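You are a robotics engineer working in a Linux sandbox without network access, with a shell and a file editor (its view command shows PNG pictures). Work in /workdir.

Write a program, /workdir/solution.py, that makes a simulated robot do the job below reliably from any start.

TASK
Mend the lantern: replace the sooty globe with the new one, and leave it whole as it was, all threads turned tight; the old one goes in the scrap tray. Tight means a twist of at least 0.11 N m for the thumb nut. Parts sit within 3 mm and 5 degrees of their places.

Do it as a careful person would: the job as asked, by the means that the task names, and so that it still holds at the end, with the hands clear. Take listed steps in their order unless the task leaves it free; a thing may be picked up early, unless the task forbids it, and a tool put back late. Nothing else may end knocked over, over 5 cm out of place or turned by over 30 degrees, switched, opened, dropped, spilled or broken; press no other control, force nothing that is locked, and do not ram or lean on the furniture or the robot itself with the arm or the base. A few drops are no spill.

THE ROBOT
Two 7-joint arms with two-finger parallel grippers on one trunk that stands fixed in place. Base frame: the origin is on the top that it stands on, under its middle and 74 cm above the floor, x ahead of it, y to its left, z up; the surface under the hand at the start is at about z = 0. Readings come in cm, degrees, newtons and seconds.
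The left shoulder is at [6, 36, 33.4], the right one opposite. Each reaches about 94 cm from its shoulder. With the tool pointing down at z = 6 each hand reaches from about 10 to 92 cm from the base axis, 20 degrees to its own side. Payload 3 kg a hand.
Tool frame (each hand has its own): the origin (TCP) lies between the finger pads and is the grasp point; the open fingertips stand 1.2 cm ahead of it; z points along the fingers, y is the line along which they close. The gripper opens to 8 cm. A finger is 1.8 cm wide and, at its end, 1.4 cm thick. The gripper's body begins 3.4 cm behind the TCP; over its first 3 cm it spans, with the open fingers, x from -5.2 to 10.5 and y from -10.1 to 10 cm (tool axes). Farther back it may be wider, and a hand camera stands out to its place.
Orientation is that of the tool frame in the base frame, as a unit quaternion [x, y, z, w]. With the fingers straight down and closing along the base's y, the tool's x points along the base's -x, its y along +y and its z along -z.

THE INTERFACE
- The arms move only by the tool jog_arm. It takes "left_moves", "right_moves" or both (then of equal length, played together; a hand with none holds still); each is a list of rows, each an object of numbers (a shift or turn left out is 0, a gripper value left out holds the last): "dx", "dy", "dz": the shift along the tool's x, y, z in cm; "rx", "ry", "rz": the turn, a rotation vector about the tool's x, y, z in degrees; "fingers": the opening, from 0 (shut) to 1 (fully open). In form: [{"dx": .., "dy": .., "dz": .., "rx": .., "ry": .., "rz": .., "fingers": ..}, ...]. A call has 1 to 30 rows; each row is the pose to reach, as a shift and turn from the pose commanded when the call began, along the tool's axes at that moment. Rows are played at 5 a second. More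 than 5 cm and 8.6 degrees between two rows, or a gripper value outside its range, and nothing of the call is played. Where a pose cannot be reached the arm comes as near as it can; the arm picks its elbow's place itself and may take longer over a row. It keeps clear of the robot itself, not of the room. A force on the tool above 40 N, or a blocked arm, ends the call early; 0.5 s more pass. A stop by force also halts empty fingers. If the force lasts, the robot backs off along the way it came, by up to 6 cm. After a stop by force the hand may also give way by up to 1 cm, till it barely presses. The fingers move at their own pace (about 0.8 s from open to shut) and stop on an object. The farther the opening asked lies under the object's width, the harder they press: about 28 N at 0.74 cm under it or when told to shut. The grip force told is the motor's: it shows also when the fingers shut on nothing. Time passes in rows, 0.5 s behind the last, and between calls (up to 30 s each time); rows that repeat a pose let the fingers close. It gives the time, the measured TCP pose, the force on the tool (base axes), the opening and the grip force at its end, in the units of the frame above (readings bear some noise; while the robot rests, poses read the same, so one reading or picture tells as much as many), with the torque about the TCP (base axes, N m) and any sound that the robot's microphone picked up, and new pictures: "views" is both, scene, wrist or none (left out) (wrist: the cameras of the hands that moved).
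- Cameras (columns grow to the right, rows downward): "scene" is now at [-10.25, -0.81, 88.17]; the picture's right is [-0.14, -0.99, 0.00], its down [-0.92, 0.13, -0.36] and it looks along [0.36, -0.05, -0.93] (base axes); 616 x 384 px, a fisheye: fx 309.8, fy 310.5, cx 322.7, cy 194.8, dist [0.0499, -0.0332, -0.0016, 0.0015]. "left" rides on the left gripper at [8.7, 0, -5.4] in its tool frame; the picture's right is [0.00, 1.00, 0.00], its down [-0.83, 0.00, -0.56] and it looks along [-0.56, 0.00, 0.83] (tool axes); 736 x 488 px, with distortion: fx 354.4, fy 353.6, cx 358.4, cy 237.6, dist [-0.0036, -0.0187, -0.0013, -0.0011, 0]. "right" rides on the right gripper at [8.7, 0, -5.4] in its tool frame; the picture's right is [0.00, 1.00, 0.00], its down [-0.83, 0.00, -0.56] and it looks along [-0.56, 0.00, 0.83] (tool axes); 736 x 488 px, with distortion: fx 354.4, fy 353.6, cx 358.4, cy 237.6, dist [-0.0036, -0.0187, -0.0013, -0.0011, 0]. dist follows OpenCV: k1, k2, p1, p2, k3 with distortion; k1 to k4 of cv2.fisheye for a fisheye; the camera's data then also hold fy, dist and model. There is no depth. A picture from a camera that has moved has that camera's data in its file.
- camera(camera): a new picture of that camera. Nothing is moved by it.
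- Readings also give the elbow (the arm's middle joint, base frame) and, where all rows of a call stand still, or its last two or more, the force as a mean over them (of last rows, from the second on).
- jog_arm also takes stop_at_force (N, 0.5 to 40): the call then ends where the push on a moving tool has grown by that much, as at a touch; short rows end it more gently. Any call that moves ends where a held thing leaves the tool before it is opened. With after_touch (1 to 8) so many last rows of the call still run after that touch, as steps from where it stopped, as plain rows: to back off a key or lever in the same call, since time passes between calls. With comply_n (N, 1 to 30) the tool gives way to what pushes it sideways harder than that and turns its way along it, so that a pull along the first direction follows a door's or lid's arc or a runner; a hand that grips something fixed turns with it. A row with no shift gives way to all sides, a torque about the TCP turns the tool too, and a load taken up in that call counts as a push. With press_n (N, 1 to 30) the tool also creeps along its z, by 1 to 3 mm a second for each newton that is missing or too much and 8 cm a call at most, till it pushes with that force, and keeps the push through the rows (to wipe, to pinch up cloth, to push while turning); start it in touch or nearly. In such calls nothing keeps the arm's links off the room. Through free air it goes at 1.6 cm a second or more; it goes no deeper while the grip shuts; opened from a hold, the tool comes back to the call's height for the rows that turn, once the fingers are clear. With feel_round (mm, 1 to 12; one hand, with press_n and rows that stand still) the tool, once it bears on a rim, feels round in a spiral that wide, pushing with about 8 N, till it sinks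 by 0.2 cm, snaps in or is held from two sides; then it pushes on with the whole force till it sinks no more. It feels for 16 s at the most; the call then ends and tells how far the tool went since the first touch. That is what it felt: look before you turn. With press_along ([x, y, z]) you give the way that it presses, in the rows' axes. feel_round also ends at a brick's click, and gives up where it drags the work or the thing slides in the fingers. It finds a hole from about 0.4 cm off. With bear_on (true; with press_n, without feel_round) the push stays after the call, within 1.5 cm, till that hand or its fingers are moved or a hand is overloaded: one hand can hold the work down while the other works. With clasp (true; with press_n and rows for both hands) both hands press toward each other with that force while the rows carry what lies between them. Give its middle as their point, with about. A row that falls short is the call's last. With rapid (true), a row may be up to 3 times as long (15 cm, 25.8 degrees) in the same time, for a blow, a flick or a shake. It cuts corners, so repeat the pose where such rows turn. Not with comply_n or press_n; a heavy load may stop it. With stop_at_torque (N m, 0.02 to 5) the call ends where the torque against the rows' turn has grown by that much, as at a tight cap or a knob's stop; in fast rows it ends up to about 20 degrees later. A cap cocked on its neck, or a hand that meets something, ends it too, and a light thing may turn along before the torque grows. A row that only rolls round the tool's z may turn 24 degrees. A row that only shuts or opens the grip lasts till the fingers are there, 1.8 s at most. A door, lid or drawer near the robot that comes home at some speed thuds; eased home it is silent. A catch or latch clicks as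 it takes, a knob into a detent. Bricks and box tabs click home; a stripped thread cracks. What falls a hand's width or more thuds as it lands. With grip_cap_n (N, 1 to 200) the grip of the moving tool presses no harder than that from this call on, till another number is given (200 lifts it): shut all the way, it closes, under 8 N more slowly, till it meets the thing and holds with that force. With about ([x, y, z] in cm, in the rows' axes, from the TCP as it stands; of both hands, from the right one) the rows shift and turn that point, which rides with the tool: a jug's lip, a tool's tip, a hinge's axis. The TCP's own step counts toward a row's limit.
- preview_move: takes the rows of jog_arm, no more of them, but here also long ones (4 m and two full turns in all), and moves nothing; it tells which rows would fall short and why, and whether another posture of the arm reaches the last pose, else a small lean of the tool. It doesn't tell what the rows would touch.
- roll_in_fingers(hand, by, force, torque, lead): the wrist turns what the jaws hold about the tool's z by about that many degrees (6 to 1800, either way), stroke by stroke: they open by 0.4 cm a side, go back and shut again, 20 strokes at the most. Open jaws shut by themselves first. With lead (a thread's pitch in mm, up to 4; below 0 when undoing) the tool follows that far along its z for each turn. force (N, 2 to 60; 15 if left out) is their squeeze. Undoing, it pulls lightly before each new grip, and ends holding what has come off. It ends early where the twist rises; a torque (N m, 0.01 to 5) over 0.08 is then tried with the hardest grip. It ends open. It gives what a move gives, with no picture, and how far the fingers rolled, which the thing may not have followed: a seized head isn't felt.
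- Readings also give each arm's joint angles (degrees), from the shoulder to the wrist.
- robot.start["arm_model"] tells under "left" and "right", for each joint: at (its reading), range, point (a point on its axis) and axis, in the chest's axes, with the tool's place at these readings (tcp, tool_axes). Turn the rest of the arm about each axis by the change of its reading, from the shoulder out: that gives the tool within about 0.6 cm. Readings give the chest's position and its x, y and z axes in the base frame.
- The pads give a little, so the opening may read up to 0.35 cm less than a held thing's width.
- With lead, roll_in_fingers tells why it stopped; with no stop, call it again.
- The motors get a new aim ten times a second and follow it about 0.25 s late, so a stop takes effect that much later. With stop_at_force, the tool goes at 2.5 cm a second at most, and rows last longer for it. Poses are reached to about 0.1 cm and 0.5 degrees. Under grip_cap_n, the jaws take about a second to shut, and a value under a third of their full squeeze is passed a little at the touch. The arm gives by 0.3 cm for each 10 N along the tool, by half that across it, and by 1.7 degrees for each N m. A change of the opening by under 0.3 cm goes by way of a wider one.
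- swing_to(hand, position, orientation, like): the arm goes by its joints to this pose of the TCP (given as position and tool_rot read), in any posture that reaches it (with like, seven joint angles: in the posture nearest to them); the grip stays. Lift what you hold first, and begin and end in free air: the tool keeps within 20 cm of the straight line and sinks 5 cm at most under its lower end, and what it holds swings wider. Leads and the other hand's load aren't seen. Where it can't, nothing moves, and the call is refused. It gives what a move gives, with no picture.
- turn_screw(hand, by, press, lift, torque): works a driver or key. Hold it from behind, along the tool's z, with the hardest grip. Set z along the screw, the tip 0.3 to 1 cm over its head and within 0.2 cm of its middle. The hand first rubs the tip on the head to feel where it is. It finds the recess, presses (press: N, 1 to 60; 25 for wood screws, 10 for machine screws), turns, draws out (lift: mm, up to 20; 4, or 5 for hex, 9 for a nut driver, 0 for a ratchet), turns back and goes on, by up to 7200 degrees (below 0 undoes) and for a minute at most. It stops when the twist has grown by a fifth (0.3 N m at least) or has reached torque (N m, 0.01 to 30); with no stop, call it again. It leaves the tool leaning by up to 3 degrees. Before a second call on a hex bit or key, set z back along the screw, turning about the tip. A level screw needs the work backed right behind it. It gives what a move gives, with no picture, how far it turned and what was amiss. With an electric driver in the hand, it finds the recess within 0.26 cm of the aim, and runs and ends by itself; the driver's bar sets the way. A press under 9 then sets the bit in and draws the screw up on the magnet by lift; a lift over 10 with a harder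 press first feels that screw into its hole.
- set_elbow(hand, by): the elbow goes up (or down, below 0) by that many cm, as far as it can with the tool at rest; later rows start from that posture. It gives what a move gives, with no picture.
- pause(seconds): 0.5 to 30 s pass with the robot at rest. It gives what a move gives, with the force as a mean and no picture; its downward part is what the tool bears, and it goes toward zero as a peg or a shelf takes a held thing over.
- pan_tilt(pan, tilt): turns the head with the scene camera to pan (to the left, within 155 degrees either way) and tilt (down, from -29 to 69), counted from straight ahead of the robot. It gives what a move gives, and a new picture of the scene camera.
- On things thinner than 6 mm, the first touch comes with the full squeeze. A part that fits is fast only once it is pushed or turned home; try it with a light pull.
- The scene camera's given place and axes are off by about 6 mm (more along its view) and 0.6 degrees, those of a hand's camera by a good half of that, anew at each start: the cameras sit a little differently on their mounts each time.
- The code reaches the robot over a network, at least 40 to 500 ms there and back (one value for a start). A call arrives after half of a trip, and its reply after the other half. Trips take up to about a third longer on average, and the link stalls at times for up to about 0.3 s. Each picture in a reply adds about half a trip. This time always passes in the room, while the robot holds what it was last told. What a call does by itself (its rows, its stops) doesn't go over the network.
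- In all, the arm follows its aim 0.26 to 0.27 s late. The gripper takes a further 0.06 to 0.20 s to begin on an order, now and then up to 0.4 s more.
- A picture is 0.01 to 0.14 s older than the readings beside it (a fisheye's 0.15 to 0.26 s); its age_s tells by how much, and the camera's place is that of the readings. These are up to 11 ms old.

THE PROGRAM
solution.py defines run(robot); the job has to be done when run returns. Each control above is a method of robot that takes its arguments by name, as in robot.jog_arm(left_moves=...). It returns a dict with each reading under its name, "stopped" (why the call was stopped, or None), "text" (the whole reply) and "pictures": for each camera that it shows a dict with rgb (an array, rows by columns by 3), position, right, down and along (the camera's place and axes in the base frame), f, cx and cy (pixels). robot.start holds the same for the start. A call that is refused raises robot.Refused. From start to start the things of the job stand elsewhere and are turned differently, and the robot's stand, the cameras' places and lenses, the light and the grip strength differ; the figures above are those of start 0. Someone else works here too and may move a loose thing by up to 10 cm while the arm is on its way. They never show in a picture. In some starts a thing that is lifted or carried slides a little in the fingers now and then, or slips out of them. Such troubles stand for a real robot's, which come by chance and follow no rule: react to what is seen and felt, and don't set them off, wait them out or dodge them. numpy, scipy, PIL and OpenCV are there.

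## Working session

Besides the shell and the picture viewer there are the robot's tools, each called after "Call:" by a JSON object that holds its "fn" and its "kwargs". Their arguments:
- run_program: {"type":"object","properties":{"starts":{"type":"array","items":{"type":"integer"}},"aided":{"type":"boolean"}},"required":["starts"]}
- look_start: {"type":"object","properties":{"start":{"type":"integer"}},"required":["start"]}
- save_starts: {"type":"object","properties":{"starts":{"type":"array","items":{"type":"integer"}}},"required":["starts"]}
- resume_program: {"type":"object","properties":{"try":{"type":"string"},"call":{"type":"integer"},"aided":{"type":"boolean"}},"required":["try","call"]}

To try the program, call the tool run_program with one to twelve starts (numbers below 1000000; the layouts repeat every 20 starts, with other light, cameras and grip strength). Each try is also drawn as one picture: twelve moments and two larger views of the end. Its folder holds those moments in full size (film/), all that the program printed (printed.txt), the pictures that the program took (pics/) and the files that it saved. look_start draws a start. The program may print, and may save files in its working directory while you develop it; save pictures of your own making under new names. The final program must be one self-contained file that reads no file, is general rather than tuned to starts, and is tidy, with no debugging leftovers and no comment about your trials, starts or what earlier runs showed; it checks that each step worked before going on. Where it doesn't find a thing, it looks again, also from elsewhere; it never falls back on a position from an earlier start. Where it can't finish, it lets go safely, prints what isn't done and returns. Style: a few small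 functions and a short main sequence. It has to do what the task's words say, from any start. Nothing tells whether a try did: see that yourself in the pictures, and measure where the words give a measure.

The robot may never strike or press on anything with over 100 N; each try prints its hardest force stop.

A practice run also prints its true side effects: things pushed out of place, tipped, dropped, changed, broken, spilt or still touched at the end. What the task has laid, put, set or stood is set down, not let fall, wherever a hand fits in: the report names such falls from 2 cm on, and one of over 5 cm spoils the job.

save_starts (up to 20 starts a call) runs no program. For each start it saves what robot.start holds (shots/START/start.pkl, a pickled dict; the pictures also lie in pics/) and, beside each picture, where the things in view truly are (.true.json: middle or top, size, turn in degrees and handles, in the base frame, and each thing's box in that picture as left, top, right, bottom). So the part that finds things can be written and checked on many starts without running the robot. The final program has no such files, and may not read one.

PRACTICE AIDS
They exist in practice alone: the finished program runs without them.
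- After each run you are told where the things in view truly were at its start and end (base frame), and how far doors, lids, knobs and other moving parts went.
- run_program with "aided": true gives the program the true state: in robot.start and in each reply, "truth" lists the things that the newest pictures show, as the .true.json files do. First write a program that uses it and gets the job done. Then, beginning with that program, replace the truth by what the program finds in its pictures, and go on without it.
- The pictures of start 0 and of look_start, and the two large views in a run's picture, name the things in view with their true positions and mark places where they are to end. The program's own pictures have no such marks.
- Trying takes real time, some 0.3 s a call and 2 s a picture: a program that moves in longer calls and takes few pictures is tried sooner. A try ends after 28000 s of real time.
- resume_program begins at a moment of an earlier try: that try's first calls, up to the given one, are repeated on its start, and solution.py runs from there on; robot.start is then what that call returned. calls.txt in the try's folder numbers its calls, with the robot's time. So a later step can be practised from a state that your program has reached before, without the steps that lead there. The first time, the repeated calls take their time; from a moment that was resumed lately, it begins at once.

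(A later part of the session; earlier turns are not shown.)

```bash
cd /workdir/dev; cat p2_plan.py p3_arm.py
```

```text
# ---------------------------------------------------------------- room for the arms

TRAVEL = 36.0
PARKED = np.array([-130.0, 10, 50, 90, 0, 80, 0])
# Balls (x, y, z, radius in the tool frame) that cover the hand with its camera, and the shut fingers.
HAND = np.array(
    [(0, y, z, r) for y in (-7.6, -5, -2.5, 0, 2.5, 5, 7.6) for z, r in ((-5.6, 2.4), (-8.0, 2.8))]
    + [(9.8, 0, -7.2, 2.5), (6.5, 0, -8.7, 1.3), (-4.0, 0, -6.3, 2.0), (-4.0, 0, -8.5, 2.0)]
    + [(0, y, -12.5, 3.0) for y in (-6.5, 6.5)] + [(0, 0, z, 4.8) for z in (-14, -19, -24)])
FINGERS = np.array([(0, side * y, z, r) for side in (-1, 1) for y, z, r in ((1.3, -2.0, 1.4), (0.7, 0.3, 1.1))])

# A way down to a thing: the hand's lean and, down there, the fingers' opening and a further lean that the hand
# rocks by; the headings that it may have (None: any), whether the wrist must have room for a whole turn,
# and how many cm of room it is worth to get this way rather than another.
Way = namedtuple("Way", "lean opening rock headings spin favour", defaults=(8.0, 0, None, False, 0.0))


def post(xy, radius, top):
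    return xy[0], xy[1], 0.0, 0.0, 0.0, radius, -10.0, top


def block(xy, heading, half, top, bottom=-10.0):
    return xy[0], xy[1], np.radians(heading), half[0], half[1], 0.0, bottom, top


MAST = [post((0, 0), 5.3, 9), block((-2, 0), 0, (9.4, 3), 11, 9), post((-1.5, 0), 3.5, 25), post((-6, 0), 5, 55)]
FIXED = MAST + [solid for y in (-36, 36) for solid in (post((6, y), 6.3, 27), post((6, y), 7.5, 9), block((-1, y), 0, (9, 9.5), 7))]


def distance(points, solids):
    x, y, heading, half_x, half_y, radius, bottom, top = np.array(solids).T
    dx, dy, z = points[..., :1] - x, points[..., 1:2] - y, points[..., 2:]
    u = np.abs(dx * np.cos(heading) + dy * np.sin(heading)) - half_x
    v = np.abs(dy * np.cos(heading) - dx * np.sin(heading)) - half_y
    flat = np.hypot(np.maximum(u, 0), np.maximum(v, 0)) - radius
    return np.hypot(np.maximum(flat, 0), np.maximum(np.maximum(z - top, bottom - z), 0)).min(-1)


def tool_axes(heading, lean=0.0):
    """The fingers point down, or lean by that much with the camera on top; they close level."""
    return turn(UP, heading) @ np.diag([-1.0, 1.0, -1.0]) @ turn([0, 1.0, 0], lean)


def way_down(station, way, heading, top=TRAVEL):
    """The poses (position, tool axes, opening) from high over the station to the end of the way."""
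    heights = np.linspace(top, station[2], int(max(top - station[2], 0) / 4) + 2)
    path = [(at(station, z), tool_axes(heading, way.lean), 8 if z > station[2] else way.opening) for z in heights]
    rocks = np.linspace(0, way.rock, int(abs(way.rock) / 8) + 1)[1:]
    return path + [(station, tool_axes(heading, way.lean + rock), way.opening) for rock in rocks]


class Chain:
    """The kinematics of one arm, for many sets of joint angles at once."""

    def __init__(self, model, chest):
        self.zero = np.array(model["at"])
        self.low, self.high = np.array(model["range"]).T
        self.points = np.array(model["point"]) + chest
        self.axes = np.array(model["axis"]) / np.linalg.norm(model["axis"], axis=1, keepdims=True)
        self.tcp = np.array(model["tcp"]) + chest
        self.tool = Rotation.from_matrix(np.array(model["tool_axes"]).T).as_matrix()
        self.side = np.sign(self.points[0, 1])
        self.other_arm = self.balls(PARKED[None], 8)[0][0, :7] * [1, -1, 1]

    def forward(self, q):
        rot, shift = np.tile(np.eye(3), (len(q), 1, 1)), np.zeros((len(q), 3))
        points, axes = [], []
        for j in range(7):
            points.append(rot @ self.points[j] + shift)
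            axes.append(rot @ self.axes[j])
            rot = rot @ turn(self.axes[j], q[:, j] - self.zero[j])
            shift = points[-1] - rot @ self.points[j]
        return rot @ self.tcp + shift, rot @ self.tool, np.stack(points, 1), np.stack(axes, 1)

    def solve(self, q, position, axes, rounds):
        for _ in range(rounds):
            tcp, rot, points, joints = self.forward(q)
            error = np.hstack([(position - tcp) / 30, Rotation.from_matrix(axes @ rot.transpose(0, 2, 1)).as_rotvec()])
            jacobian = np.concatenate([np.cross(joints, tcp[:, None] - points) / 30, joints], 2)
            damped = jacobian.transpose(0, 2, 1) @ jacobian + 1e-3 * np.eye(6)
            step = np.degrees(jacobian @ np.linalg.solve(damped, error[..., None]))[..., 0]
            q = np.clip(q + step / np.maximum(1, np.abs(step).max(1, keepdims=True) / 25), self.low, self.high)
        return q, np.linalg.norm(error, axis=1) < 0.005

    def balls(self, q, opening):
        """Centres and radii of balls that cover the upper arm (7), the forearm (9), the hand and the fingers (4)."""
        tcp, rot, p, a = self.forward(q)
        forearm, out = -self.side * a[:, 4], -self.side * a[:, 5]
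        links = [(p[:, 1] + k * a[:, 1], 6.0) for k in (-7, 7)]
        links += [(p[:, 1] + k * (p[:, 2] - p[:, 1]), 6.0) for k in (0.3, 0.55, 0.8)]
        links += [(p[:, 3] + k * a[:, 3], 5.7) for k in (-6, 6)]
        links += [(p[:, 4] - k * forearm, 5.7) for k in (33, 27, 21)]
        links += [(p[:, 4] - k * forearm + 8 * out, 4.5) for k in (16, 11, 5.5, 0)]
        links += [(p[:, 4] + k * out, 5.2) for k in (0, 5)]
        hand = np.vstack([HAND, FINGERS + np.sign(FINGERS) * [0, opening / 2, 0, 0]])
        centres = tcp[:, None] + hand[:, :3] @ rot.transpose(0, 2, 1)
        return np.hstack([np.stack([c for c, _ in links], 1), centres]), np.r_[[r for _, r in links], hand[:, 3]]

    def clearance(self, q, opening, solids):
        centres, radii = self.balls(q, opening)
        to_things = distance(centres[:, 7:], solids + FIXED) - radii[7:]
        to_things[:, :9] = np.minimum(to_things[:, :9], centres[:, 7:16, 2] - radii[7:16]) - 0.5
        to_itself = np.linalg.norm(centres[:, 14:, None] - centres[:, None, :4], axis=3) - radii[14:, None] - radii[:4]
        to_other = np.linalg.norm(centres[:, 7:, None] - self.other_arm, axis=3) - radii[7:, None] - 9
        return np.min([to_things.min(1), to_itself.min((1, 2)), to_other.min((1, 2))], 0)

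    def follow(self, q, path, solids, spin=False):
        """The least room along a path, to things and to the joints' limits, and the joints at its end."""
        room = np.full(len(q), 6.0)
        for k, (position, axes, opening) in enumerate(path):
            q, solved = self.solve(q, position, axes, 5 if k else 26)
            margin = np.minimum(q - self.low, self.high - q)
            margin[:, 3] = 2 * np.minimum(margin[:, 3], q[:, 3] - 30)
            room = np.where(solved, np.minimum(room, margin.min(1) / 4), -10)
            for extra in range(0, 360 if spin else 1, 45):
                room = np.minimum(room, self.clearance(q + extra * np.eye(7)[6], opening, solids))
            if room.max() < -1:
                break
        return room, q

    def postures(self, station, way, solids):
        """The best few postures with room for a way down to the station: (merit, heading, joints at the top)."""
        bearing = np.degrees(np.arctan2(station[1] - self.points[0, 1], station[0] - self.points[0, 0]))
        rolls = np.arange(-60.0, -20, 10) if way.spin else np.arange(-220.0, 135, 10)
        if way.headings is not None:
            rolls = (self.side * (way.headings - bearing) + 220) % 360 - 220
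        swivel, roll = [g.ravel() for g in np.meshgrid([0, -30, 30, -70, 70], rolls)]
        q = np.tile([0.0, 15, 0, 115, 0, 50, 0], (len(roll), 1))
        q[:, 0], q[:, 2], q[:, 6] = swivel - self.side * bearing, -swivel, roll
        heading = bearing + self.side * roll
        room, q = self.follow(q, way_down(station, way, heading)[::-1], solids, way.spin)
        merit = room - (np.abs(q[:, 2]) + np.abs(q[:, 4]) + np.abs(q[:, 6] + 45) / 4) / 200
        return [(merit[i], heading[i], q[i]) for i in np.argsort(-merit) if room[i] > -0.2][:6]


# ---------------------------------------------------------------- the arms

# seat: height of the foot on the lantern; catch: height at which it can hang up on its way there, sink: how much
# lower it is surely past that, play: how near it must be aimed; grip: height of the TCP over the foot, waist: the
# same if it has fallen over; opening, squeeze and width are those of the fingers, leans those of the hand.
Part = namedtuple("Part", "radius height seat catch sink play grip waist opening squeeze width leans")
GLOBE = Part(2.8, 6.2, 10.4, 11.3, 0.7, 0.11, 5.2, 3.1, 8.0, 15, 5.5, (45, 58))
PARTS = {
    "nut": Part(1.3, 1.53, 19.3, 20.7, 0.4, 0.035, 1.8, 1.0, 4.6, 200, 2.52, (0,)),
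    "hood": Part(3.7, 3.24, 16.1, 19.85, 0.4, 0.035, 3.1, 0.15, 5.5, 20, 3.12, (0,)),
    "sooty globe": GLOBE,
    "new globe": GLOBE,
}

GIVE = 0.04


class Setback(Exception):
    """A step went wrong and may be tried again."""


class NoWay(Setback):
    """An arm has no room to get where it should."""


def as_rows(moves):
    return [dict(zip(("dx", "dy", "dz", "rx", "ry", "rz"), map(float, move))) for move in moves]


class Arm:
    """One arm: its readings, its camera, its way down, the leans at which it has been stopped (balks), the pose
    last commanded (aim), and the part that it holds (load) with the TCP's height over its lowest point (grip).

    The aim is reckoned from the moves and, in free air, drawn a little toward the readings so that it can't drift.
    """

    def __init__(self, robot, name):
        self.robot, self.name = robot, name
        self.chain = Chain(robot.start["arm_model"][name], np.array(robot.start["chest position"]))
        self.mount, self.way, self.balks = np.zeros(6), Way(0), []
        self.load, self.grip, self.least_width = None, 0.0, 0.0
        self.read(robot.start)
        self.aim = self.position, self.axes

    def read(self, reply):
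        self.position, quaternion, self.force, self.moment, self.joints, self.width = [
            np.array(reply[f"{self.name}_{key}"], float)
            for key in ("position", "tool_rot", "force", "moment", "joint angles", "width")]
        self.axes, self.parked = Rotation.from_quat(quaternion).as_matrix(), False
        self.stopped = bool(reply["stopped"])

    def check_load(self):
        if self.load and self.width < self.least_width:
            name, self.load = self.load, None
            raise Setback(f"the {name} is no longer between the fingers")

    def heading(self):
        return np.degrees(np.arctan2(-self.aim[1][0, 1], self.aim[1][1, 1]))

    def view(self):
        return View(self.robot.camera(camera=self.name)["pictures"][self.name], self.mount)

    def jog(self, moves, fingers=None, **options):
        """Play rows of (shift, turn) along the tool's axes; tells whether the last one was reached."""
        rows = as_rows(moves)
        if fingers is not None:
            rows[0]["fingers"] = fingers / 8
        reply = self.robot.jog_arm(**{f"{self.name}_moves": rows}, **options)
        self.read(reply)
        arrived = not self.stopped and "out of reach" not in reply["text"]
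        position, axes = self.aim[0] + self.aim[1] @ moves[-1][:3], self.aim[1] @ turn(moves[-1][3:], 1.0)
        share = 1.0 if not arrived else 0.3 if np.any(moves) and abs(self.force[2]) < 2.5 else 0.0
        self.aim = position + share * (self.position - position), axes @ turn(spin_between(axes, self.axes), share)
        self.check_load()
        return arrived

    def offset_to(self, position, axes):
        """The shift and turn, along the tool's axes, from the aim to a pose."""
        return np.r_[self.aim[1].T @ (position - self.aim[0]), spin_between(self.aim[1], axes)]

    def glide(self, position, axes=None, step=3.0, **options):
        """Go straight to a pose, by so many cm a row."""
        axes = self.aim[1] if axes is None else axes
        while True:
            move = self.offset_to(position, axes)
            count = int(max(np.linalg.norm(move[:3]) / step, np.linalg.norm(move[3:]) / 7)) + 1
            shares = np.minimum(np.arange(1, count + 2) / count, 1)
            arrived = self.jog(np.outer(shares[:30], move), **options)
            if not arrived or count < 30:
                return arrived

    def move(self, position, axes=None, **options):
        if not self.glide(position, axes, **options):
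            self.balks.append(self.way.lean)
            raise Setback(f"the {self.name} hand was stopped on its way")

    def rock(self, degrees):
        if degrees:
            self.move(self.aim[0], self.aim[1] @ turn([0, 1.0, 0], degrees))

    def roll(self, degrees, step=22.0, **options):
        count = int(abs(degrees) / step) + 1
        shares = np.minimum(np.arange(1, count + 2) / count, 1)
        return self.jog(np.outer(shares, [0, 0, 0, 0, 0, degrees]), **options)

    def bear_down(self, force):
        """Press on what the fingers grip with about that force, by the give of the arm."""
        for _ in range(2):
            if abs(force - self.force[2]) > 2.5:
                self.jog(np.outer([0.5, 1, 1], [0, 0, GIVE * (force - self.force[2]), 0, 0, 0]))

    def roll_room(self, sense):
        """How far the wrist may still roll clockwise (sense 1) or back (sense -1), seen from behind."""
        limit = self.chain.high[6] if sense * self.chain.side < 0 else self.chain.low[6]
        return max(abs(limit - self.joints[6]) - 20, 0)

    def open(self, width):
        self.load = None
        self.jog(np.zeros((1, 6)), fingers=width)

    def close_on(self, name, fallen=False):
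        part = PARTS[name]
        self.jog(np.zeros((2, 6)), fingers=0, grip_cap_n=part.squeeze)
        self.least_width = (min(part.width, part.height) if fallen else part.width) - 0.5
        if not self.least_width < self.width < (7.8 if fallen else part.width + 0.4):
            raise Setback(f"the fingers closed to {self.width:.1f} cm, not on the {name}")

    def rise(self):
        if self.position[2] < TRAVEL - 2:
            self.glide(at(self.aim[0], TRAVEL))

    def swing(self, position, axes, joints):
        try:
            self.read(self.robot.swing_to(hand=self.name, position=position.tolist(), like=joints.tolist(),
                                          orientation=Rotation.from_matrix(axes).as_quat().tolist()))
        except self.robot.Refused:
            return False
        self.aim = (self.position, self.axes) if self.stopped else (position, axes)
        self.check_load()
        return not self.stopped

    def can_follow(self, path):
        rows = as_rows(self.offset_to(position, axes) for position, axes, _ in path)
        return self.robot.preview_move(**{f"{self.name}_moves": rows})["text"].startswith("every row")

    def park(self):
        if not self.parked:
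            self.rise()
            position, axes = self.chain.forward(PARKED[None])[:2]
            self.parked = self.swing(position[0], axes[0], PARKED)
```

```bash
cd /workdir/dev; cat p4_bench.py tail.py
```

```text
# ---------------------------------------------------------------- what is where

LEAST_SCORE = {"leaflet": 0.4, "tray": 0.45, "lantern": 0.22, "nut": 0.55, "hood": 0.35,
               "sooty globe": 0.5, "new globe": 0.5}
LEAST_SEEN = {"lantern": 0.1, "nut": 0.4, "hood": 0.3, "sooty globe": 0.22, "new globe": 0.3}
STANDING, SEATED = np.diag([1.0, 1.0, 0, 0, 0]), np.diag([0.5, 0.5, 0.3, 0, 0])
TRAY_FLOOR, TRAY_RIM = 0.4, 3.0
NO_ROOM = -10.0


def upright(place):
    return np.r_[place, 0.0, 0.0]


def pinpoint(view, name, places, spread):
    """The exact pose of a round thing that is at one of the close-set places, and the share of it that is seen."""
    guess = upright(places[scan_round(view, name, places, 0.2).argmax()])
    poses, seen = fit([view], [(name, guess, spread)])
    return poses[0], seen[0]


def examine(view, name, place, tilt, heading):
    """The exact (place, tilt, heading) of a round thing near the place, or None if it isn't there.

    Close up and along its axis, a lying part can look like a standing one; then its last tilt and heading decide.
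    """
    if place[2] > 5:
        pose, seen = pinpoint(view, name, grid(place, 0.1, 0.1), SEATED)
    else:
        pose, seen = pinpoint(view, name, grid(place, 1.2, 0.1), STANDING)
        close = np.linalg.norm(view.eye - place) < 20
        if name in BODIES and seen < (0.72 if close else 0.55):
            matches = [match_silhouette(view, name, place, other) for other in (0,) + BODIES[name].tilts]
            if close and tilt % 180:
                score, *as_before = match_silhouette(view, name, place, tilt, [heading])
                matches.append((score + 0.07, *as_before))
            score, middle, tilt, heading = max(matches, key=lambda match: match[0])
            if tilt and score > 0.35:
                return middle, tilt, heading
    return (pose[:3], 0, 0.0) if seen >= LEAST_SEEN[name] else None


class Bench:
    """The things as last seen: place (the foot, under the middle), tilt and heading.

    A thing that is held or lost has no place.
    """

    def __init__(self, robot):
        self.robot, self.arms = robot, [Arm(robot, "left"), Arm(robot, "right")]
        self.place, self.tilt, self.heading = {}, dict.fromkeys(PARTS, 0), {}
        self.overview, self.missed = None, defaultdict(list)

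    def mounted(self):
        return [name for name in PARTS if name in self.place and self.place[name][2] > 5]

    def in_tray(self, place, margin=0.0):
        return distance(place, [block(self.place["tray"], self.heading["tray"], (6, 5), 1)]) <= margin

    def note(self, name, place):
        self.place[name] = place
        if name == "lantern":
            self.place.update({part: at(place, self.place[part][2]) for part in self.mounted()})

    def solids_of(self, name):
        place = self.place.get(name)
        if place is None:
            return []
        if name == "lantern":
            return [post(place, 5.5, 7.5), post(place, 3.4, 11.5), post(place, 1, 20.8)]
        if name == "tray":
            sides = zip(self.heading[name] + np.arange(0, 360, 90), (6.3, 5.3) * 2, (5.5, 6.5) * 2)
            return [block(place + out * turn(UP, k)[:, 0], k, (0.2, half), TRAY_RIM) for k, out, half in sides]
        if name == "leaflet":
            back = turn(UP, self.heading[name])[:, 1]
            return [block(place + back * k / 4, self.heading[name], (21, 9.7 - k / 4), 9 + k) for k in (0, 9, 18)]
        radius, height = PARTS[name][:2]
        if self.tilt[name] % 180:
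            radius, height = np.hypot(radius, height / 2), 2 * radius
        return [post(place, radius, place[2] + height)]

    def solids(self, target=None):
        """What a hand must keep clear of on its way to the target; of the lantern as a target, the canister."""
        if target == "lantern" or target in self.mounted():
            others = set(self.place) - {"lantern", *self.mounted()}
            return self.solids_of("lantern")[:1] + [solid for name in others for solid in self.solids_of(name)]
        return [solid for name in self.place if name != target for solid in self.solids_of(name)]

    def room(self, arm, way, target, station):
        postures = arm.chain.postures(station, way, self.solids(target))
        return postures[0][0] if postures else NO_ROOM

    def hidden(self, view, name, places):
        """Whether something else stands between the camera and the thing's top, at each of the places."""
        screens = {"leaflet": [], "lantern": ["leaflet"]}.get(name, ["leaflet", "lantern", *self.mounted()])
        solids = FIXED + [solid for screen in screens for solid in self.solids_of(screen)]
        tops = places[:, None] + UP * (PARTS[name].height if name in PARTS else 3)
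        shares = np.minimum(np.arange(0, 26, 2.0)[:, None] / (view.eye[2] - tops[..., 2:]), 1)
        return distance(tops + (view.eye - tops) * shares, solids).min(1) <= 0

    def table_places(self, view, name, step):
        """Places on the table to look at: round the thing's last place or, if it has none, all over.

        Left out are, for a globe, the other parts' places; for the hood, the tray, which is just as red; and in
        the overview, the places where a closer look found nothing. A globe may also have landed on the tray's rim.
        """
        places = grid(at(self.place[name], 0), 14, step) if name in self.place else grid((40, 0, 0), 45, step)
        places = places[~self.hidden(view, name, places)]
        taken = [self.place[other] for other in PARTS if other in self.place and other != name and "globe" in name]
        for place in taken + self.missed[name] * (not view.mount.any()):
            places = places[np.linalg.norm(places - place, axis=1) > 4.5]
        if name == "hood" and "tray" in self.place:
            places = places[~self.in_tray(places, margin=2.5)]
        if "globe" in name and "tray" in self.place and view.mount.any():
            places = np.vstack([places, places[distance(places, self.solids_of("tray")) < 2.5] + UP * TRAY_RIM])
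        return places

    def candidates(self, view, name, step):
        """Places to look at. A lost part may be back on the lantern, unless closer looks have ruled that out."""
        places = np.zeros((0, 3)) if name in self.mounted() else self.table_places(view, name, step)
        lost = name not in self.place and sum(place[2] > 5 for place in self.missed[name]) < 2
        if name in PARTS and "lantern" in self.place and view.mount.any() and (lost or name in self.mounted()):
            heights = PARTS[name].seat + np.arange(0, 0.65 if name == "nut" else 0.05, 0.1)
            places = np.vstack([places, self.place["lantern"] + np.outer(heights, UP)])
        return places

    def sight(self, view, name):
        """Look for a thing in a view and note where and how it lies; tells whether it shows."""
        step = PANELS[name].step if name in PANELS else 0.35 if name == "nut" else 0.6
        places = self.candidates(view, name, step)
        if len(places) == 0:
            return False
        if name in PANELS:
            scores, headings = scan_panel(view, name, places)
        else:
            scores = scan_round(view, name, places, step) - 0.15 * (places[:, 2] == TRAY_RIM)
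        place = places[scores.argmax()]
        if scores.max() < (0.3 if name in PARTS and view.mount.any() else LEAST_SCORE[name]):
            return False
        if name in PANELS:
            self.heading[name] = headings[scores.argmax()]
        elif view.mount.any():
            floor = TRAY_FLOOR if name in PARTS and "tray" in self.place and self.in_tray(place) else 0
            found = examine(view, name, place + UP * floor, self.tilt.get(name, 0), self.heading.get(name))
            if found is None:
                return False
            place, self.tilt[name], self.heading[name] = found
        elif name not in self.place:
            self.tilt[name] = 0
        self.note(name, place)
        return True

    def observe(self, arm, name):
        """Make sure with a hand's camera that a thing is about where it was, and note its exact place."""
        view = arm.view()
        if name in PARTS and name not in self.mounted() and self.hidden(view, name, self.place[name][None])[0]:
            return
        lost = [thing for thing in ["lantern"] * (name in self.mounted()) + [name] if not self.sight(view, thing)]
        if name in lost:
            place = self.place.pop(lost[0])
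            if lost[0] in PARTS:
                self.missed[name].append(place)
            raise Setback(f"the {lost[0]} isn't where it was")

    def is_bare_table(self, spot):
        """Whether the overview shows the table's own colour all round the spot."""
        table = np.nanmedian(self.overview.shade(grid((30, 5, 0), 20, 2), PALE))
        return (np.abs(self.overview.shade(grid(spot, 5, 2.5), PALE) - table) < 1.3).all()


# ======== dev logging
import pickle as _pk, sys as _sys, time as _time
np.set_printoptions(suppress=True, precision=2, linewidth=250)
_NAMES = {'lantern': 'gas lantern', 'nut': 'thumb nut', 'tray': 'scrap tray'}
_LOG = dict(views=[], events=[], moves=[]); _STATE = dict(clock=0, truth={}, calls=0)
import builtins as _bi
_LINES = []
def print(*a):
    _LINES.append(' '.join(map(str, a)))
    if _LINES[-1].startswith(('Setback', 'Giving', 'The lantern', 'END', '!')) and _LINES[-1] != 'Setback: dropped.' and _LINES.count(_LINES[-1]) < 4: _bi.print(_LINES[-1])
class _Robot:
    def __init__(self, r): self._r = r; self.start = r.start; self.Refused = r.Refused
    def __getattr__(self, k):
        def call(**kw):
            _STATE['calls'] += 1
            try: rep = getattr(self._r, k)(**kw)
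            except self.Refused as e:
                print('   refused', k, e); raise
            _STATE['clock'] = rep.get('clock', _STATE['clock'])
            if rep.get('pictures') and k == 'camera':
                T = {}
                for o in rep.get('truth') or []: T.setdefault(o['name'], o)
                _STATE['truth'] = T
                for pic in rep['pictures'].values():
                    pic['id'] = len(_LOG['views']); pic['call'] = _STATE['calls']; pic['truth'] = T; pic['camera'] = kw['camera']
                    q = dict(pic); q['rgb'] = cv2.imencode('.png', pic['rgb'])[1]; _LOG['views'].append(q)
            elif k in ('jog_arm', 'swing_to'):
                n = kw.get('hand') or ('left' if 'left_moves' in kw else 'right')
                f = _sys._getframe(1); names = []
                while f and len(names) < 4:
                    if f.f_code.co_name not in ('jog', 'glide', 'move', '<module>', 'carry_out', 'run', '_run', '<genexpr>', '_run_code'): names.append(f.f_code.co_name)
                    f = f.f_back
                x = [l for l in rep['text'].split('\n') if not l.startswith(('left_', 'right_', 'chest', 'head pan', 'clock')) and 'joints allow' not in l]
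                g = lambda key: np.array(rep[f'{n}_{key}'])
                _LOG['moves'].append((_STATE['calls'], n, k, names[:2], g('joint angles'), g('position'), g('tool_rot'), kw))
                if any('leant' in l or 'blocked' in l or 'passed its limit' in l for l in x): print('! contact', _STATE['calls'], names[:2], g('position'), [l[:60] for l in x if 'so far' not in l])
                x = [l for l in x if 'so far' not in l]
                print(f"{_STATE['calls']:3d} {rep['clock']:6.1f} {n[0]} {'<'.join(names[:2]):24s} p{g('position')} F{g('force')} Mz{g('moment')[2]} w{g('width')} g{g('grasp_force')} q7 {g('joint angles')[6]:.0f}", ' | '.join(x)[:160])
            elif k == 'preview_move' and not rep['text'].startswith('every'): print('   preview', rep['text'][:200])
            return rep
        return call
def _true(view, name):
    o = view.picture.get('truth', {}).get(_NAMES.get(name, name))
    if not o: return None
    if 'foot_top_z' not in o: return np.array([*o['top'][:2], 0])
    return np.array([*o['centre'][:2], o['centre'][2] - o['size'][2] / 2])
_fit = fit
def fit(views, things, *a, **kw):
    m0 = views[0].mount.copy()
    poses, seen = _fit(views, things, *a, **kw)
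    _LOG['events'].append(('fit', [v.picture['id'] for v in views], m0, things, (a, kw), poses, seen, _sys._getframe(2).f_code.co_name))
    for t, p, s in zip(things, poses, seen):
        tr = _true(views[-1], t[0]); o = views[-1].picture['truth'].get(_NAMES.get(t[0], t[0]), {})
        print(f"        fit {_sys._getframe(2).f_code.co_name} v{[v.picture['id'] for v in views]} {t[0]} {p} seen {s:.2f}", '' if tr is None else f"err {p[:3] - tr} tilt {o.get('tilt')} yaw {o.get('yaw')}")
    if kw: print('        mount', views[0].mount)
    return poses, seen
_sight, _scan_round, _scan_panel = Bench.sight, scan_round, scan_panel
def scan_round(*a):
    s = _scan_round(*a); _STATE['score'] = s.max(); return s
def scan_panel(*a):
    s = _scan_panel(*a); _STATE['score'] = s[0].max(); return s
def _sight2(self, view, name):
    before = ({k: v.copy() for k, v in self.place.items()}, dict(self.heading))
    ok = _sight(self, view, name); tr = _true(view, name)
    _LOG['events'].append(('sight', view.picture['id'], view.mount.copy(), name, before, ok, self.place.get(name), _STATE['score']))
    print(f"      sight v{view.picture['id']} call {view.picture['call']} {name} {ok} score {_STATE['score']:.2f} {self.place.get(name)} lie {self.tilt.get(name)} {self.heading.get(name)}", '' if tr is None else f"true {tr} tilt {view.picture['truth'][_NAMES.get(name, name)].get('tilt')}")
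    return ok
Bench.sight = _sight2
_options = options
def options(bench, ways, stations):
    out = _options(bench, ways, stations)
    print('   options', stations[0][0], [(a.name, w.lean, w.rock) for a, w in out], [round(bench.room(*out[0], t, p), 1) for t, p in stations] if out else '')
    return out
_match = match_silhouette
def match_silhouette(*a):
    m = _match(*a); print(f'        match {a[1]} {m[0]:.2f}', *m[1:]); return m
_snug = snug_up
def snug_up(bench, arm):
    def truth():
        T = arm.view().picture['truth']
        if T:
            l, n = T['gas lantern'], T['thumb nut']
            print('     TRUTH', l['centre'], l['yaw'], 'nut', n['centre'], n['yaw'], 'rel', (n['yaw'] - l['yaw'] + 180) % 360 - 180)
    truth(); ok = _snug(bench, arm); truth()
    return ok
_run = run
def run(robot):
    t0 = _time.time()
    try: _LOG['model'] = {k: robot.start[k] for k in ('arm_model', 'chest position')}; _run(_Robot(robot))
    finally:
        _pk.dump(_LOG, open('log.pkl', 'wb')); print('END clock', _STATE['clock'], 'calls', _STATE['calls'], 'views', len(_LOG['views']), 'cpu', round(_time.process_time()))
        open('log.txt', 'w').write('\n'.join(_LINES) + '\n')
```

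```bash
cd /workdir/dev; sed -n 1,300p p5_job.py
```

```text
# ---------------------------------------------------------------- getting there

HOVER = 22.7


def lookouts(bench):
    """Views of the table, from ever other places."""
    for arm in bench.arms:
        if arm.mount.any() and not arm.parked:
            arm.rise()
            yield arm.view()
        arm.park()
    for pan, tilt in ((0, 66), (25, 62), (-25, 62)):
        bench.robot.pan_tilt(pan=pan, tilt=tilt)
        view = View(bench.robot.camera(camera="scene")["pictures"]["scene"])
        bench.overview = bench.overview or view
        yield view
    for arm in bench.arms:
        for x, y in ((42, 14), (26, 0), (46, 34), (26, -16)):
            place = at((x, y * arm.chain.side), TRAVEL)
            for _, heading, joints in arm.chain.postures(place, Way(35), bench.solids())[:1]:
                if arm.swing(place, tool_axes(heading, 35), joints):
                    yield arm.view()
        arm.park()


def find(bench, *names):
    """Find those of the things whose places aren't known."""
    names = ("leaflet", "lantern", "tray") + names
    views = lookouts(bench)
    while missing := [name for name in names if name not in bench.place]:
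        view = next(views, None)
        if view is None:
            raise LookupError(f"the {missing[0]} can't be found")
        for name in dict.fromkeys(names):
            if name != "leaflet" or view.picture["model"] == "fisheye" or name in missing:
                bench.sight(view, name)


def options(bench, ways, stations):
    """The arms and ways with room at the first station (thing, place of the TCP); those roomy at all come first."""
    ranked = []
    for arm in bench.arms:
        for way in ways:
            rooms = [bench.room(arm, way, thing, place) for thing, place in stations]
            if rooms[0] > NO_ROOM:
                merit = min(rooms) + rooms[0] / 10 + min(way.favour, 2 * rooms[0]) + 0.5 * (not arm.parked)
                ranked.append((merit - 2 * arm.balks.count(way.lean), arm, way))
    return [option[1:] for option in sorted(ranked, key=lambda option: -option[0])]


def carry_over(bench, arm, thing, station):
    """Carry the held part straight over the station, just above the lantern's top, if there is room for that."""
    start, end = at(arm.aim[0], HOVER + arm.grip), at(station, HOVER + arm.grip)

    def path(spin):
        down = way_down(station, arm.way, arm.heading() + spin, end[2])
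        twist = spin_between(arm.aim[1], down[0][1])
        return [(start + k * (end - start), arm.aim[1] @ turn(twist, k), 8) for k in np.arange(8) / 8] + down

    spins = np.arange(-120.0, 121, 15) if arm.way.headings is None else wrap(arm.way.headings - arm.heading())
    room, _ = arm.chain.follow(np.tile(arm.joints, (len(spins), 1)), path(spins), bench.solids(thing))
    best = np.argmax(np.minimum(room, 3) - np.abs(spins) / 90)
    poses = path(spins[best])
    return room[best] > 1.5 and arm.can_follow(poses) and arm.glide(start) and arm.glide(end, poses[8][1])


def go_over(bench, arm, thing, station):
    """Go high over the station, in a posture that reaches straight down to it, if any does."""
    for other in bench.arms:
        if other is not arm:
            other.park()
    if arm.load and carry_over(bench, arm, thing, station):
        return True
    arm.rise()
    for _, heading, joints in arm.chain.postures(station, arm.way, bench.solids(thing)):
        path = way_down(station, arm.way, heading)
        if arm.swing(*path[0][:2], joints) and arm.can_follow(path):
            return True
    return False


def approach(bench, arm, thing, offset, heights, back=0.0):
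    """Come down toward the point at an offset from a thing, and follow the thing if it has been moved.

    The hand looks from each of the heights, and from so far back.
    """
    for _ in range(3):
        planned = bench.place[thing]
        if not go_over(bench, arm, thing, planned + offset):
            raise NoWay(f"the {arm.name} arm finds no way down to the {thing}")
        for height in heights:
            behind = back * turn(UP, arm.heading())[:, 0]
            arm.glide(at(bench.place[thing] + offset + behind, min(height, arm.aim[0][2])))
            bench.observe(arm, thing)
            if np.linalg.norm((bench.place[thing] - planned)[:2]) > 3:
                break
        else:
            return
    raise Setback(f"the {thing} doesn't stay in its place")


def fit_mount(bench, views, names, reaches):
    """Fit the camera's mount, and the lantern's place, to views of these parts of it; tells whether they agree."""
    things = [(name, upright(bench.place[name]), SEATED if name == "nut" else STANDING) for name in names]
    poses, seen = fit(views, things, reaches, mount_spread=0.4)
    bench.note("lantern", at(poses[0], 0))
    return all(share >= LEAST_SEEN[name] for name, share in zip(names, seen))


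def calibrate(bench, arm):
    """Find how the hand's camera sits on its mount, from views of the whole lantern from above and from aside."""
    arm.way = Way(0 if bench.room(arm, Way(0), "lantern", at(bench.place["lantern"], 21)) > 0 else 45)
    approach(bench, arm, "lantern", UP * 21, [TRAVEL])
    views, axes = [], arm.aim[1]
    sense = 1 if arm.roll_room(1) > arm.roll_room(-1) else -1
    for roll, aside, height in ((0, 0, TRAVEL), (25, 0, 30), (0, 8, 30), (0, -8, 30), (50, 0, 27), (0, 0, 24.5)):
        arm.glide(at(bench.place["lantern"] + aside * axes[:, 1], height), axes @ turn(UP, sense * roll))
        views.append(arm.view())
        if len(views) == 1:
            pose, _ = pinpoint(views[0], "hood", grid(bench.place["hood"], 3, 0.1), STANDING)
            bench.note("lantern", at(pose, 0))
        fit_mount(bench, views, ("hood", "nut"), (24, 12, 6, 3))
    if not fit_mount(bench, views, ("lantern", "hood", "nut"), (6, 4, 3)):
        raise Setback("the views of the lantern don't agree")
    arm.mount = views[0].mount


def usual_ways(name, spin=False):
    return [Way(lean, PARTS[name].opening, spin=spin, favour=-lean / 30) for lean in PARTS[name].leans]


def free_spots(bench, arm):
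    """Places for the held part on the bare table, well away from everything; the best first.

    The arm reaches them, if possible with ease, and then so does the one that can bring the part to the lantern.
    """
    part = PARTS[arm.load]
    on_lantern = "lantern", bench.place["lantern"] + UP * (part.seat + part.grip)
    users = [(arm, arm.way)] + options(bench, usual_ways(arm.load), [on_lantern])[:1]
    spots = grid((38, 5, 0), 33, 3)
    gaps = distance(spots + UP, bench.solids() + FIXED)
    merit = np.minimum(gaps, 12) - 0.05 * np.linalg.norm(spots - bench.place["lantern"], axis=1)
    merit -= 5 * (np.linalg.norm(spots - at(arm.position, 0), axis=1) < 10)
    for other in bench.arms:
        reach = np.linalg.norm(spots[:, :2] - other.chain.points[0, :2], axis=1)
        merit -= (0.4 if other in dict(users) else 0.1) * np.maximum(np.abs(reach - 47) - 14, 0)
    spots = [spots[i] for i in np.argsort(-merit)
             if abs(spots[i, 0] - 38) <= 18 and gaps[i] > part.radius + 3 and bench.is_bare_table(spots[i])]
    for count, least, needed in ((60, 2, users), (None, 0.5, users[:1])):
        for spot in spots[:count]:
            if all(bench.room(user, way, None, spot + UP * arm.grip) > least for user, way in needed):
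                yield spot


# ---------------------------------------------------------------- handling the parts

LOWEST_GRIP, PALM = 1.7, 3.1
LEAN_DOWN, LEAN_UP = -33, 52


def grip_offset(bench, name):
    """From a part's place to the point where it is gripped."""
    part, tilt = PARTS[name], bench.tilt[name]
    if not tilt:
        return UP * part.grip
    point = UP * middle_height(name, tilt) + tipped(tilt, bench.heading[name])[:, 2] * (part.waist - part.height / 2)
    return at(point, max(point[2], LOWEST_GRIP))


def reach_for(bench, name, ways, goals=()):
    """Bring an open hand close over a part by one of the ways; gives its arm, or None if there is no room."""
    offset = grip_offset(bench, name)
    station = bench.place[name] + offset
    for arm, arm.way in options(bench, ways, [(name, station), *goals]):
        arm.open(8)
        with suppress(NoWay):
            approach(bench, arm, name, offset, np.linspace(TRAVEL, station[2] + 4.5, 2 if station[2] > 10 else 3))
            return arm
    return None


def close_in(arm, point, axes=None):
    """Narrow the fingers and lower them round the part at the point."""
    if arm.way.opening < 8:
        arm.open(arm.way.opening)
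    arm.rock(arm.way.rock)
    arm.move(point + UP * 3, axes)
    arm.move(point, step=0.4, stop_at_force=4)


def lift(bench, arm, name):
    """Draw the gripped part straight up till it is free of the lantern or the table."""
    clear = 21.2 - bench.place[name][2] if name in bench.mounted() else 1.0
    place, start = bench.place.pop(name), arm.aim[0]
    bench.missed[name].clear()
    arm.load, arm.grip, arm.way = name, start[2] - place[2], Way(*arm.way[:3])
    if not arm.glide(start + UP * clear, step=0.4, stop_at_force=2.5):
        arm.glide(start, step=0.2, stop_at_force=4)
        arm.load, bench.place[name] = None, place
        raise Setback(f"the {name} doesn't come free")


def let_go(bench, arm, place):
    name = arm.load
    arm.open(arm.way.opening)
    bench.place[name], bench.tilt[name] = place, 0
    arm.move(arm.aim[0] + UP * 5, step=1.5)
    arm.rock(-arm.way.rock)
    bench.observe(arm, name)


def set_down(bench, arm, spot):
    """Lower the held part till it touches down on the spot, and let go."""
    level = spot + UP * arm.grip
    arm.move(level + UP * 4)
    arm.rock(arm.way.rock)
    arm.glide(at(level, max(level[2] - 0.8, LOWEST_GRIP - 0.1)), step=0.17, stop_at_force=2.5)
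    if arm.position[2] > level[2] + 2:
        raise Setback(f"the {arm.load} meets something on its way down")
    let_go(bench, arm, spot)


def set_aside(bench, arm, top=UP):
    """Set the held part down on a free spot; if it won't stand, its top is turned a way that is handy for tipping."""
    askew = np.degrees(np.arctan2(top[1], top[0])) - arm.heading()
    arm.way = plain = Way(*arm.way[:3])
    for spot in free_spots(bench, arm):
        station, solids = spot + UP * arm.grip, bench.solids()
        if top[2] < 0.45:
            handy = [best[1] for other in bench.arms for best in other.chain.postures(station, Way(50), solids)]
            turned = plain._replace(headings=np.array(handy) - askew)
            arm.way = turned if handy and bench.room(arm, turned, None, station) > 1 else plain
        if go_over(bench, arm, None, station):
            return set_down(bench, arm, spot)
    raise Setback("there is no free place on the table")


def rescue_ways(bench, name):
    """The ways to get at a part anyhow; favoured are those from which the hand can then tip it upright.

    A lying hood is gripped across its axis, a lying globe that way or by its two ends.
    """
    part, tilt = PARTS[name], bench.tilt[name]
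    opening = min(2 * part.radius + 2, 8) if tilt else part.opening
    tops = bench.heading[name] + np.arange(0, 360, 180 if "globe" in name else 360) if tilt % 180 else None
    sides = np.add.outer(tops, [0, 90 if "globe" in name else 180]) if tilt % 180 and name != "nut" else None
    headings = None if sides is None else np.add.outer(sides, [0, -11, 11]).ravel()
    ways = [Way(lean, opening, 0, headings, favour=-lean / 25) for lean in (0, 25, 50)]
    for lean, rock, favour in ((50, 0, 5), (0, -28, 5), (35, 0, 4), (0, -16, 4)) if tilt else ():
        ways.append(Way(lean, opening, rock, None if tops is None else tops + 180 * (rock < 0), favour=favour))
    return ways


def plan_tipping(arm, axis, middle):
    """Choose a way down that tips the held part well toward upright, if there is one; gives its axis after that.

    axis and middle are the part's own, the latter counted from the TCP.
    """
    name, opening = arm.load, arm.way.opening
    for way in (Way(LEAN_UP, opening), Way(0, opening, LEAN_DOWN)):
        tipping = tool_axes(arm.heading(), way.lean + way.rock) @ arm.aim[1].T
        top = tipping @ axis * (-1 if "globe" in name and tipping[2] @ axis < 0 else 1)
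        if np.arccos(axis[2]) - np.arccos(top[2]) > np.radians(55):
            arm.way = way
            arm.grip = max(extent(name, PARTS[name].height / 2, -top[2]) - tipping[2] @ middle, LOWEST_GRIP)
            return top
    return axis


def put_right(bench, name):
    """Move a part that is hemmed in or has fallen over to a free spot, and tip it toward upright on the way."""
    tilt, heading = bench.tilt[name], bench.heading.get(name)
    arm = reach_for(bench, name, rescue_ways(bench, name))
    if not arm:
        raise Setback(f"no hand has room to get at the {name}")
    if name == "nut" and tilt == 180:  # seen from straight above, its two ends look alike
        bench.tilt[name] = bench.tilt[name] or tilt
    swerve = 0 if arm.way.headings is None else wrap(bench.heading[name] - heading, 180 if "globe" in name else 360)
    if bench.tilt[name] != tilt or abs(swerve) > 12:
        return
    axis, middle = tipped(tilt, bench.heading[name])[:, 2], bench.place[name] + UP * middle_height(name, tilt)
    axes = tool_axes(arm.heading() + swerve, arm.way.lean + arm.way.rock)
    depth = 0.5 if "globe" in name and abs(axis @ axes[:, 1]) > 0.7 else PALM
    back = max(extent(name, PARTS[name].waist, -axis @ axes[:, 2]) - depth, 0)
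    point = bench.place[name] + grip_offset(bench, name) + (-back * axes[:, 2] if tilt else 0.3 * UP)
    close_in(arm, point, axes)
    arm.close_on(name, fallen=tilt > 0)
    lift(bench, arm, name)
    set_aside(bench, arm, plan_tipping(arm, axis, middle - point))


def fetch(bench, name, goal=None, spin=False):
    """Bring open fingers round a part that is to go to the goal, once it stands upright with room round it."""
    part = PARTS[name]
    for _ in range(8):
        if not bench.tilt[name]:
            level = part.grip + (part.seat if goal == "lantern" else TRAY_FLOOR)
```

```bash
cd /workdir/dev; sed -n 300,560p p5_job.py
```

```text
            level = part.grip + (part.seat if goal == "lantern" else TRAY_FLOOR)
            goals = [(goal, at(bench.place[goal], level))] if goal else []
            arm = reach_for(bench, name, usual_ways(name, spin), goals)
            if arm and not bench.tilt[name]:
                close_in(arm, bench.place[name] + UP * part.grip)
                return arm
        if name in bench.mounted():
            break
        put_right(bench, name)
    raise Setback(f"no hand gets the {name} upright between its fingers")


def pose_in_hand(arm):
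    """Look at the held part; gives the tool axes that set it upright and its foot's offset from the TCP then."""
    name, across = arm.load, arm.axes[:, 1]
    ahead, grip = np.cross(across, UP), PARTS[name].grip
    places = arm.position - UP * grip + grid((0, 0, 0), 1.2, 0.1) @ np.array([ahead, UP, across])
    slides = [upright(0.3 * ahead), upright(0.3 * UP), upright(0.1 * across)]
    pivots = [np.r_[np.radians(k) * grip * np.cross(UP, axis), k * axis[:2]] for k, axis in ((5, across), (0.3, ahead))]
    pose, seen = pinpoint(arm.view(), name, places, np.array(slides + pivots * (len(SHAPES[name]) > 1)).T)
    if seen < LEAST_SEEN[name]:
        raise Setback(f"the {name} doesn't show upright between the fingers")
    level = tilt_of(pose).T
    return level @ arm.axes, level @ (pose[:3] - arm.position)


def measure_axis(bench, arm):
    """Fix the lantern's axis from two sides, with the tool pointing down."""
    quarter = 90 if arm.roll_room(1) > arm.roll_room(-1) else -90
    views = [arm.view()]
    arm.roll(quarter)
    views.append(arm.view())
    arm.roll(-quarter)
    (pose,), (seen,) = fit(views, [("lantern", upright(bench.place["lantern"]), STANDING)])
    if seen < LEAST_SEEN["lantern"]:
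        raise Setback("the lantern doesn't show clearly")
    bench.note("lantern", pose[:3])


def thread_on(bench, arm):
    """Get the held part past the edge that it can catch on; gives its foot's offset from the TCP.

    Where it catches, it is lifted and tried again a hair to the side.
    """
    part = PARTS[arm.load]
    for tries in (3, 8, 16):
        arm.move(at(bench.place["lantern"], HOVER + part.grip), step=1)
        axes, offset = pose_in_hand(arm)
        for k in range(tries):
            aim = bench.place["lantern"] - offset + part.play * np.sqrt(k) * turn(UP, 137.5 * k)[:, 0]
            if k == 0:
                arm.move(aim + UP * (HOVER - 1), axes)
            arm.move(aim + UP * (part.catch + 0.3), step=0.4, stop_at_force=4)
            if arm.glide(aim + UP * (part.catch - part.sink), step=0.1, stop_at_force=2):
                return offset
    raise Setback(f"the {arm.load} doesn't go onto the lantern")


def seat(bench, arm):
    """Lower the held part into its place on the lantern, and let go."""
    name, part = arm.load, PARTS[arm.load]
    approach(bench, arm, "lantern", UP * (part.seat + part.grip), [TRAVEL, HOVER + part.grip])
    if arm.way.lean == 0:
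        measure_axis(bench, arm)
    offset = thread_on(bench, arm)
    rest, aim = THREAD_START if name == "nut" else part.seat, arm.aim[0] + offset
    if any(arm.glide(at(aim, min(aim[2], rest + 0.4)) - offset, step=0.25, stop_at_force=4) for _ in range(3)):
        arm.glide(at(aim, rest - 0.5) - offset, step=0.08, stop_at_force=3)
    if abs(arm.position[2] + offset[2] - rest) > 0.3:
        raise Setback(f"the {name} doesn't sink home")
    let_go(bench, arm, at(bench.place["lantern"], rest))


# ---------------------------------------------------------------- the thumb nut

THREAD_START = 19.9
TIGHT = 0.16


def regrip_nut(bench, arm, sense):
    """Wind the open hand back for a stroke in that sense, centre it on the nut and grip; gives the nut's height."""
    arm.bear_down(0)
    arm.open(4.2)
    arm.roll(-sense * arm.roll_room(-sense))
    pose, seen = pinpoint(arm.view(), "nut", grid(bench.place["nut"], 0.6, 0.1), SEATED)
    if seen < LEAST_SEEN["nut"]:
        del bench.place["nut"]
        raise Setback("the nut isn't between the fingers")
    bench.note("lantern", at(pose, 0))
    bench.note("nut", pose[:3])
    arm.move(pose[:3] + UP * PARTS["nut"].grip, tool_axes(arm.heading()))
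    arm.close_on("nut")
    return pose[2]


def unscrew(bench, arm):
    """Turn the nut till it rises no more. Bearing down on it keeps the lantern from turning along."""
    last = None
    for _ in range(16):
        height = regrip_nut(bench, arm, -1)
        if last is None:
            for _ in range(6):
                arm.bear_down(14)
                arm.roll(-7, step=3)
        elif height > THREAD_START - 0.08 and height - last < 0.04:
            return
        arm.bear_down(10)
        arm.roll(-arm.roll_room(-1))
        last = height
    raise Setback("the nut doesn't come off its thread")


def run_down(bench, arm):
    """Turn the nut down its thread, slowly near its seat, till the twist rises there."""
    for _ in range(16):
        near = regrip_nut(bench, arm, 1) < PARTS["nut"].seat + 0.13
        while arm.roll_room(1) > 25:
            arm.bear_down(9)
            stroke, step = (130, 6) if near else (360, 22)
            if not arm.roll(min(arm.roll_room(1) - 15, stroke), step, stop_at_torque=0.09):
                break
        if near and arm.stopped:
            return
    raise Setback("the nut doesn't run down to its seat")


def snug_up(bench, arm):
    """Turn on by small steps till the twist holds at TIGHT; grip anew before the fingers slide onto the hood."""
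    for force in (12, 12, 13, 14, 15, 16, 17):
        lowest = regrip_nut(bench, arm, 1) + PARTS["nut"].grip - 0.3
        twists = [0.0]
        while len(twists) < 20 and arm.position[2] > lowest:
            arm.bear_down(force + 3 * (max(twists) > 0.12))
            arm.roll(3, step=2)
            twists.append(arm.moment[2])
            if np.mean(twists[-2:]) > TIGHT:
                return arm.bear_down(0)
    raise Setback("the nut doesn't get tight")


# ---------------------------------------------------------------- the job

def look_over(bench, _):
    for arm in bench.arms:
        if not arm.mount.any():
            calibrate(bench, arm)


def take_off(bench, name):
    """Take the nut or the hood off the lantern and set it on the table."""
    if name in bench.mounted():
        arm = fetch(bench, name, spin=name == "nut")
        if name == "nut":
            unscrew(bench, arm)
        else:
            arm.close_on(name)
        lift(bench, arm, name)
        set_aside(bench, arm)


def scrap(bench, name):
    arm = fetch(bench, name, "tray")
    arm.close_on(name)
    lift(bench, arm, name)
    approach(bench, arm, "tray", UP * (TRAY_FLOOR + arm.grip), [TRAVEL], back=10)
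    arm.move(at(bench.place["tray"], arm.aim[0][2]))
    set_down(bench, arm, at(bench.place["tray"], TRAY_FLOOR))
    arm.rise()
    bench.observe(arm, "tray")
    if not bench.in_tray(bench.place[name]):
        raise Setback(f"the {name} isn't in the tray")


def put_on(bench, name):
    arm = fetch(bench, name, "lantern")
    arm.close_on(name)
    lift(bench, arm, name)
    seat(bench, arm)


def tighten(bench, name):
    if name not in bench.mounted():
        put_on(bench, name)
    arm = fetch(bench, name, spin=True)
    run_down(bench, arm)
    snug_up(bench, arm)
    arm.load = name
    let_go(bench, arm, bench.place[name])
    if abs(bench.place[name][2] - PARTS[name].seat) > 0.15:
        raise Setback("the nut has bound short of its seat")


def free_hands(bench):
    """Put down what is held, open the fingers and lift the hands clear."""
    for arm in bench.arms:
        if arm.load:
            set_aside(bench, arm)
        if not arm.parked:
            arm.open(8)
            arm.rise()


def carry_out(bench, step, name):
    """Do a step; after a setback free the hands, look for what is lost and try again."""
    for _ in range(12):
        try:
            free_hands(bench)
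            find(bench, name)
            return step(bench, name)
        except Setback as reason:
            print(f"Setback: {reason}.")
    raise LookupError("it went wrong too often")


def withdraw(bench):
    """Leave the hands empty and clear; what can't be set aside is lowered where it is till it touches."""
    for _ in range(2):
        with suppress(Setback):
            free_hands(bench)
    for arm in bench.arms:
        if arm.load:
            arm.load = None
            arm.glide(at(arm.aim[0], arm.grip), step=0.3, stop_at_force=3)
            arm.open(8)
        arm.park()


STEPS = [
    ("look the lantern over", look_over, "lantern"),
    ("take the thumb nut off", take_off, "nut"),
    ("take the hood off", take_off, "hood"),
    ("put the sooty globe in the scrap tray", scrap, "sooty globe"),
    ("set the new globe in", put_on, "new globe"),
    ("put the hood back", put_on, "hood"),
    ("screw the thumb nut tight", tighten, "nut"),
]


def run(robot):
    bench, done = Bench(robot), 0
    try:
        find(bench)
        for name in ("sooty globe", "hood", "nut"):
            bench.note(name, at(bench.place["lantern"], PARTS[name].seat))
        find(bench, "new globe")
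        for _, step, name in STEPS:
            carry_out(bench, step, name)
            done += 1
        print("The lantern is mended.")
    except LookupError as reason:
        print(f"Giving up, as {reason}. Not done: {', '.join(words for words, _, _ in STEPS[done:])}.")
    withdraw(bench)
```

```bash
cd /workdir; ls shots | head -30; cat /tmp/wall.py; ls /tmp/*.py; ls runs | cut -d_ -f1 | sort | uniq -c
```

```text
0
1
10
11
12
13
14
15
16
17
18
19
2
3
4
5
6
7
8
9
import pickle,sys,glob,numpy as np
sys.path.insert(0,'dev')
from core import *
np.set_printoptions(suppress=True,precision=0)
for d in sys.argv[1:]:
    L=pickle.load(open(d+'/log.pkl','rb')); last={}; out=[]
    C={n:Chain(L['model']['arm_model'][n],np.array(L['model']['chest position'])) for n in ('left','right')}
    for n in C: last[n]=C[n].zero
    first={}
    for m in L['moves']:
        n=m[1]; q=np.linspace(last[n],m[4],25); c,r=C[n].balls(q,8); x=(c[...,0]+r).max(1)
        if n not in first: first[n]=(x[0],x.max())
        else: out.append((x.max(),m[2][:5],m[3][0],m[0],x[[0,-1]]))
        last[n]=m[4]
    print(d[-11:],'start',np.round(list(first.values())).tolist(),[(round(o[0]),)+o[1:] for o in sorted(out,key=lambda o:-o[0])[:2]])
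/tmp/core12.py
/tmp/crop.py
/tmp/drops.py
/tmp/e.py
/tmp/ed.py
/tmp/hg.py
/tmp/lie.py
/tmp/mc.py
/tmp/mc2.py
/tmp/mc3.py
/tmp/ovl2.py
/tmp/pol.py
/tmp/rs.py
/tmp/seq.py
/tmp/slide.py
/tmp/snug.py
/tmp/t.py
/tmp/t1.py
/tmp/t2.py
/tmp/t3.py
/tmp/vw.py
/tmp/wall.py
/tmp/yaw.py
      1 002
      1 003
      1 004
      1 005
      1 006
      1 007
      1 008
      1 009
      1 010
      1 011
      3 012
      1 013
      1 014
      8 015
      1 016
      1 017
     12 018
      1 019
      3 020
      3 021
      8 022
     12 023
      3 024
      6 025
      8 026
      8 027
      8 028
```

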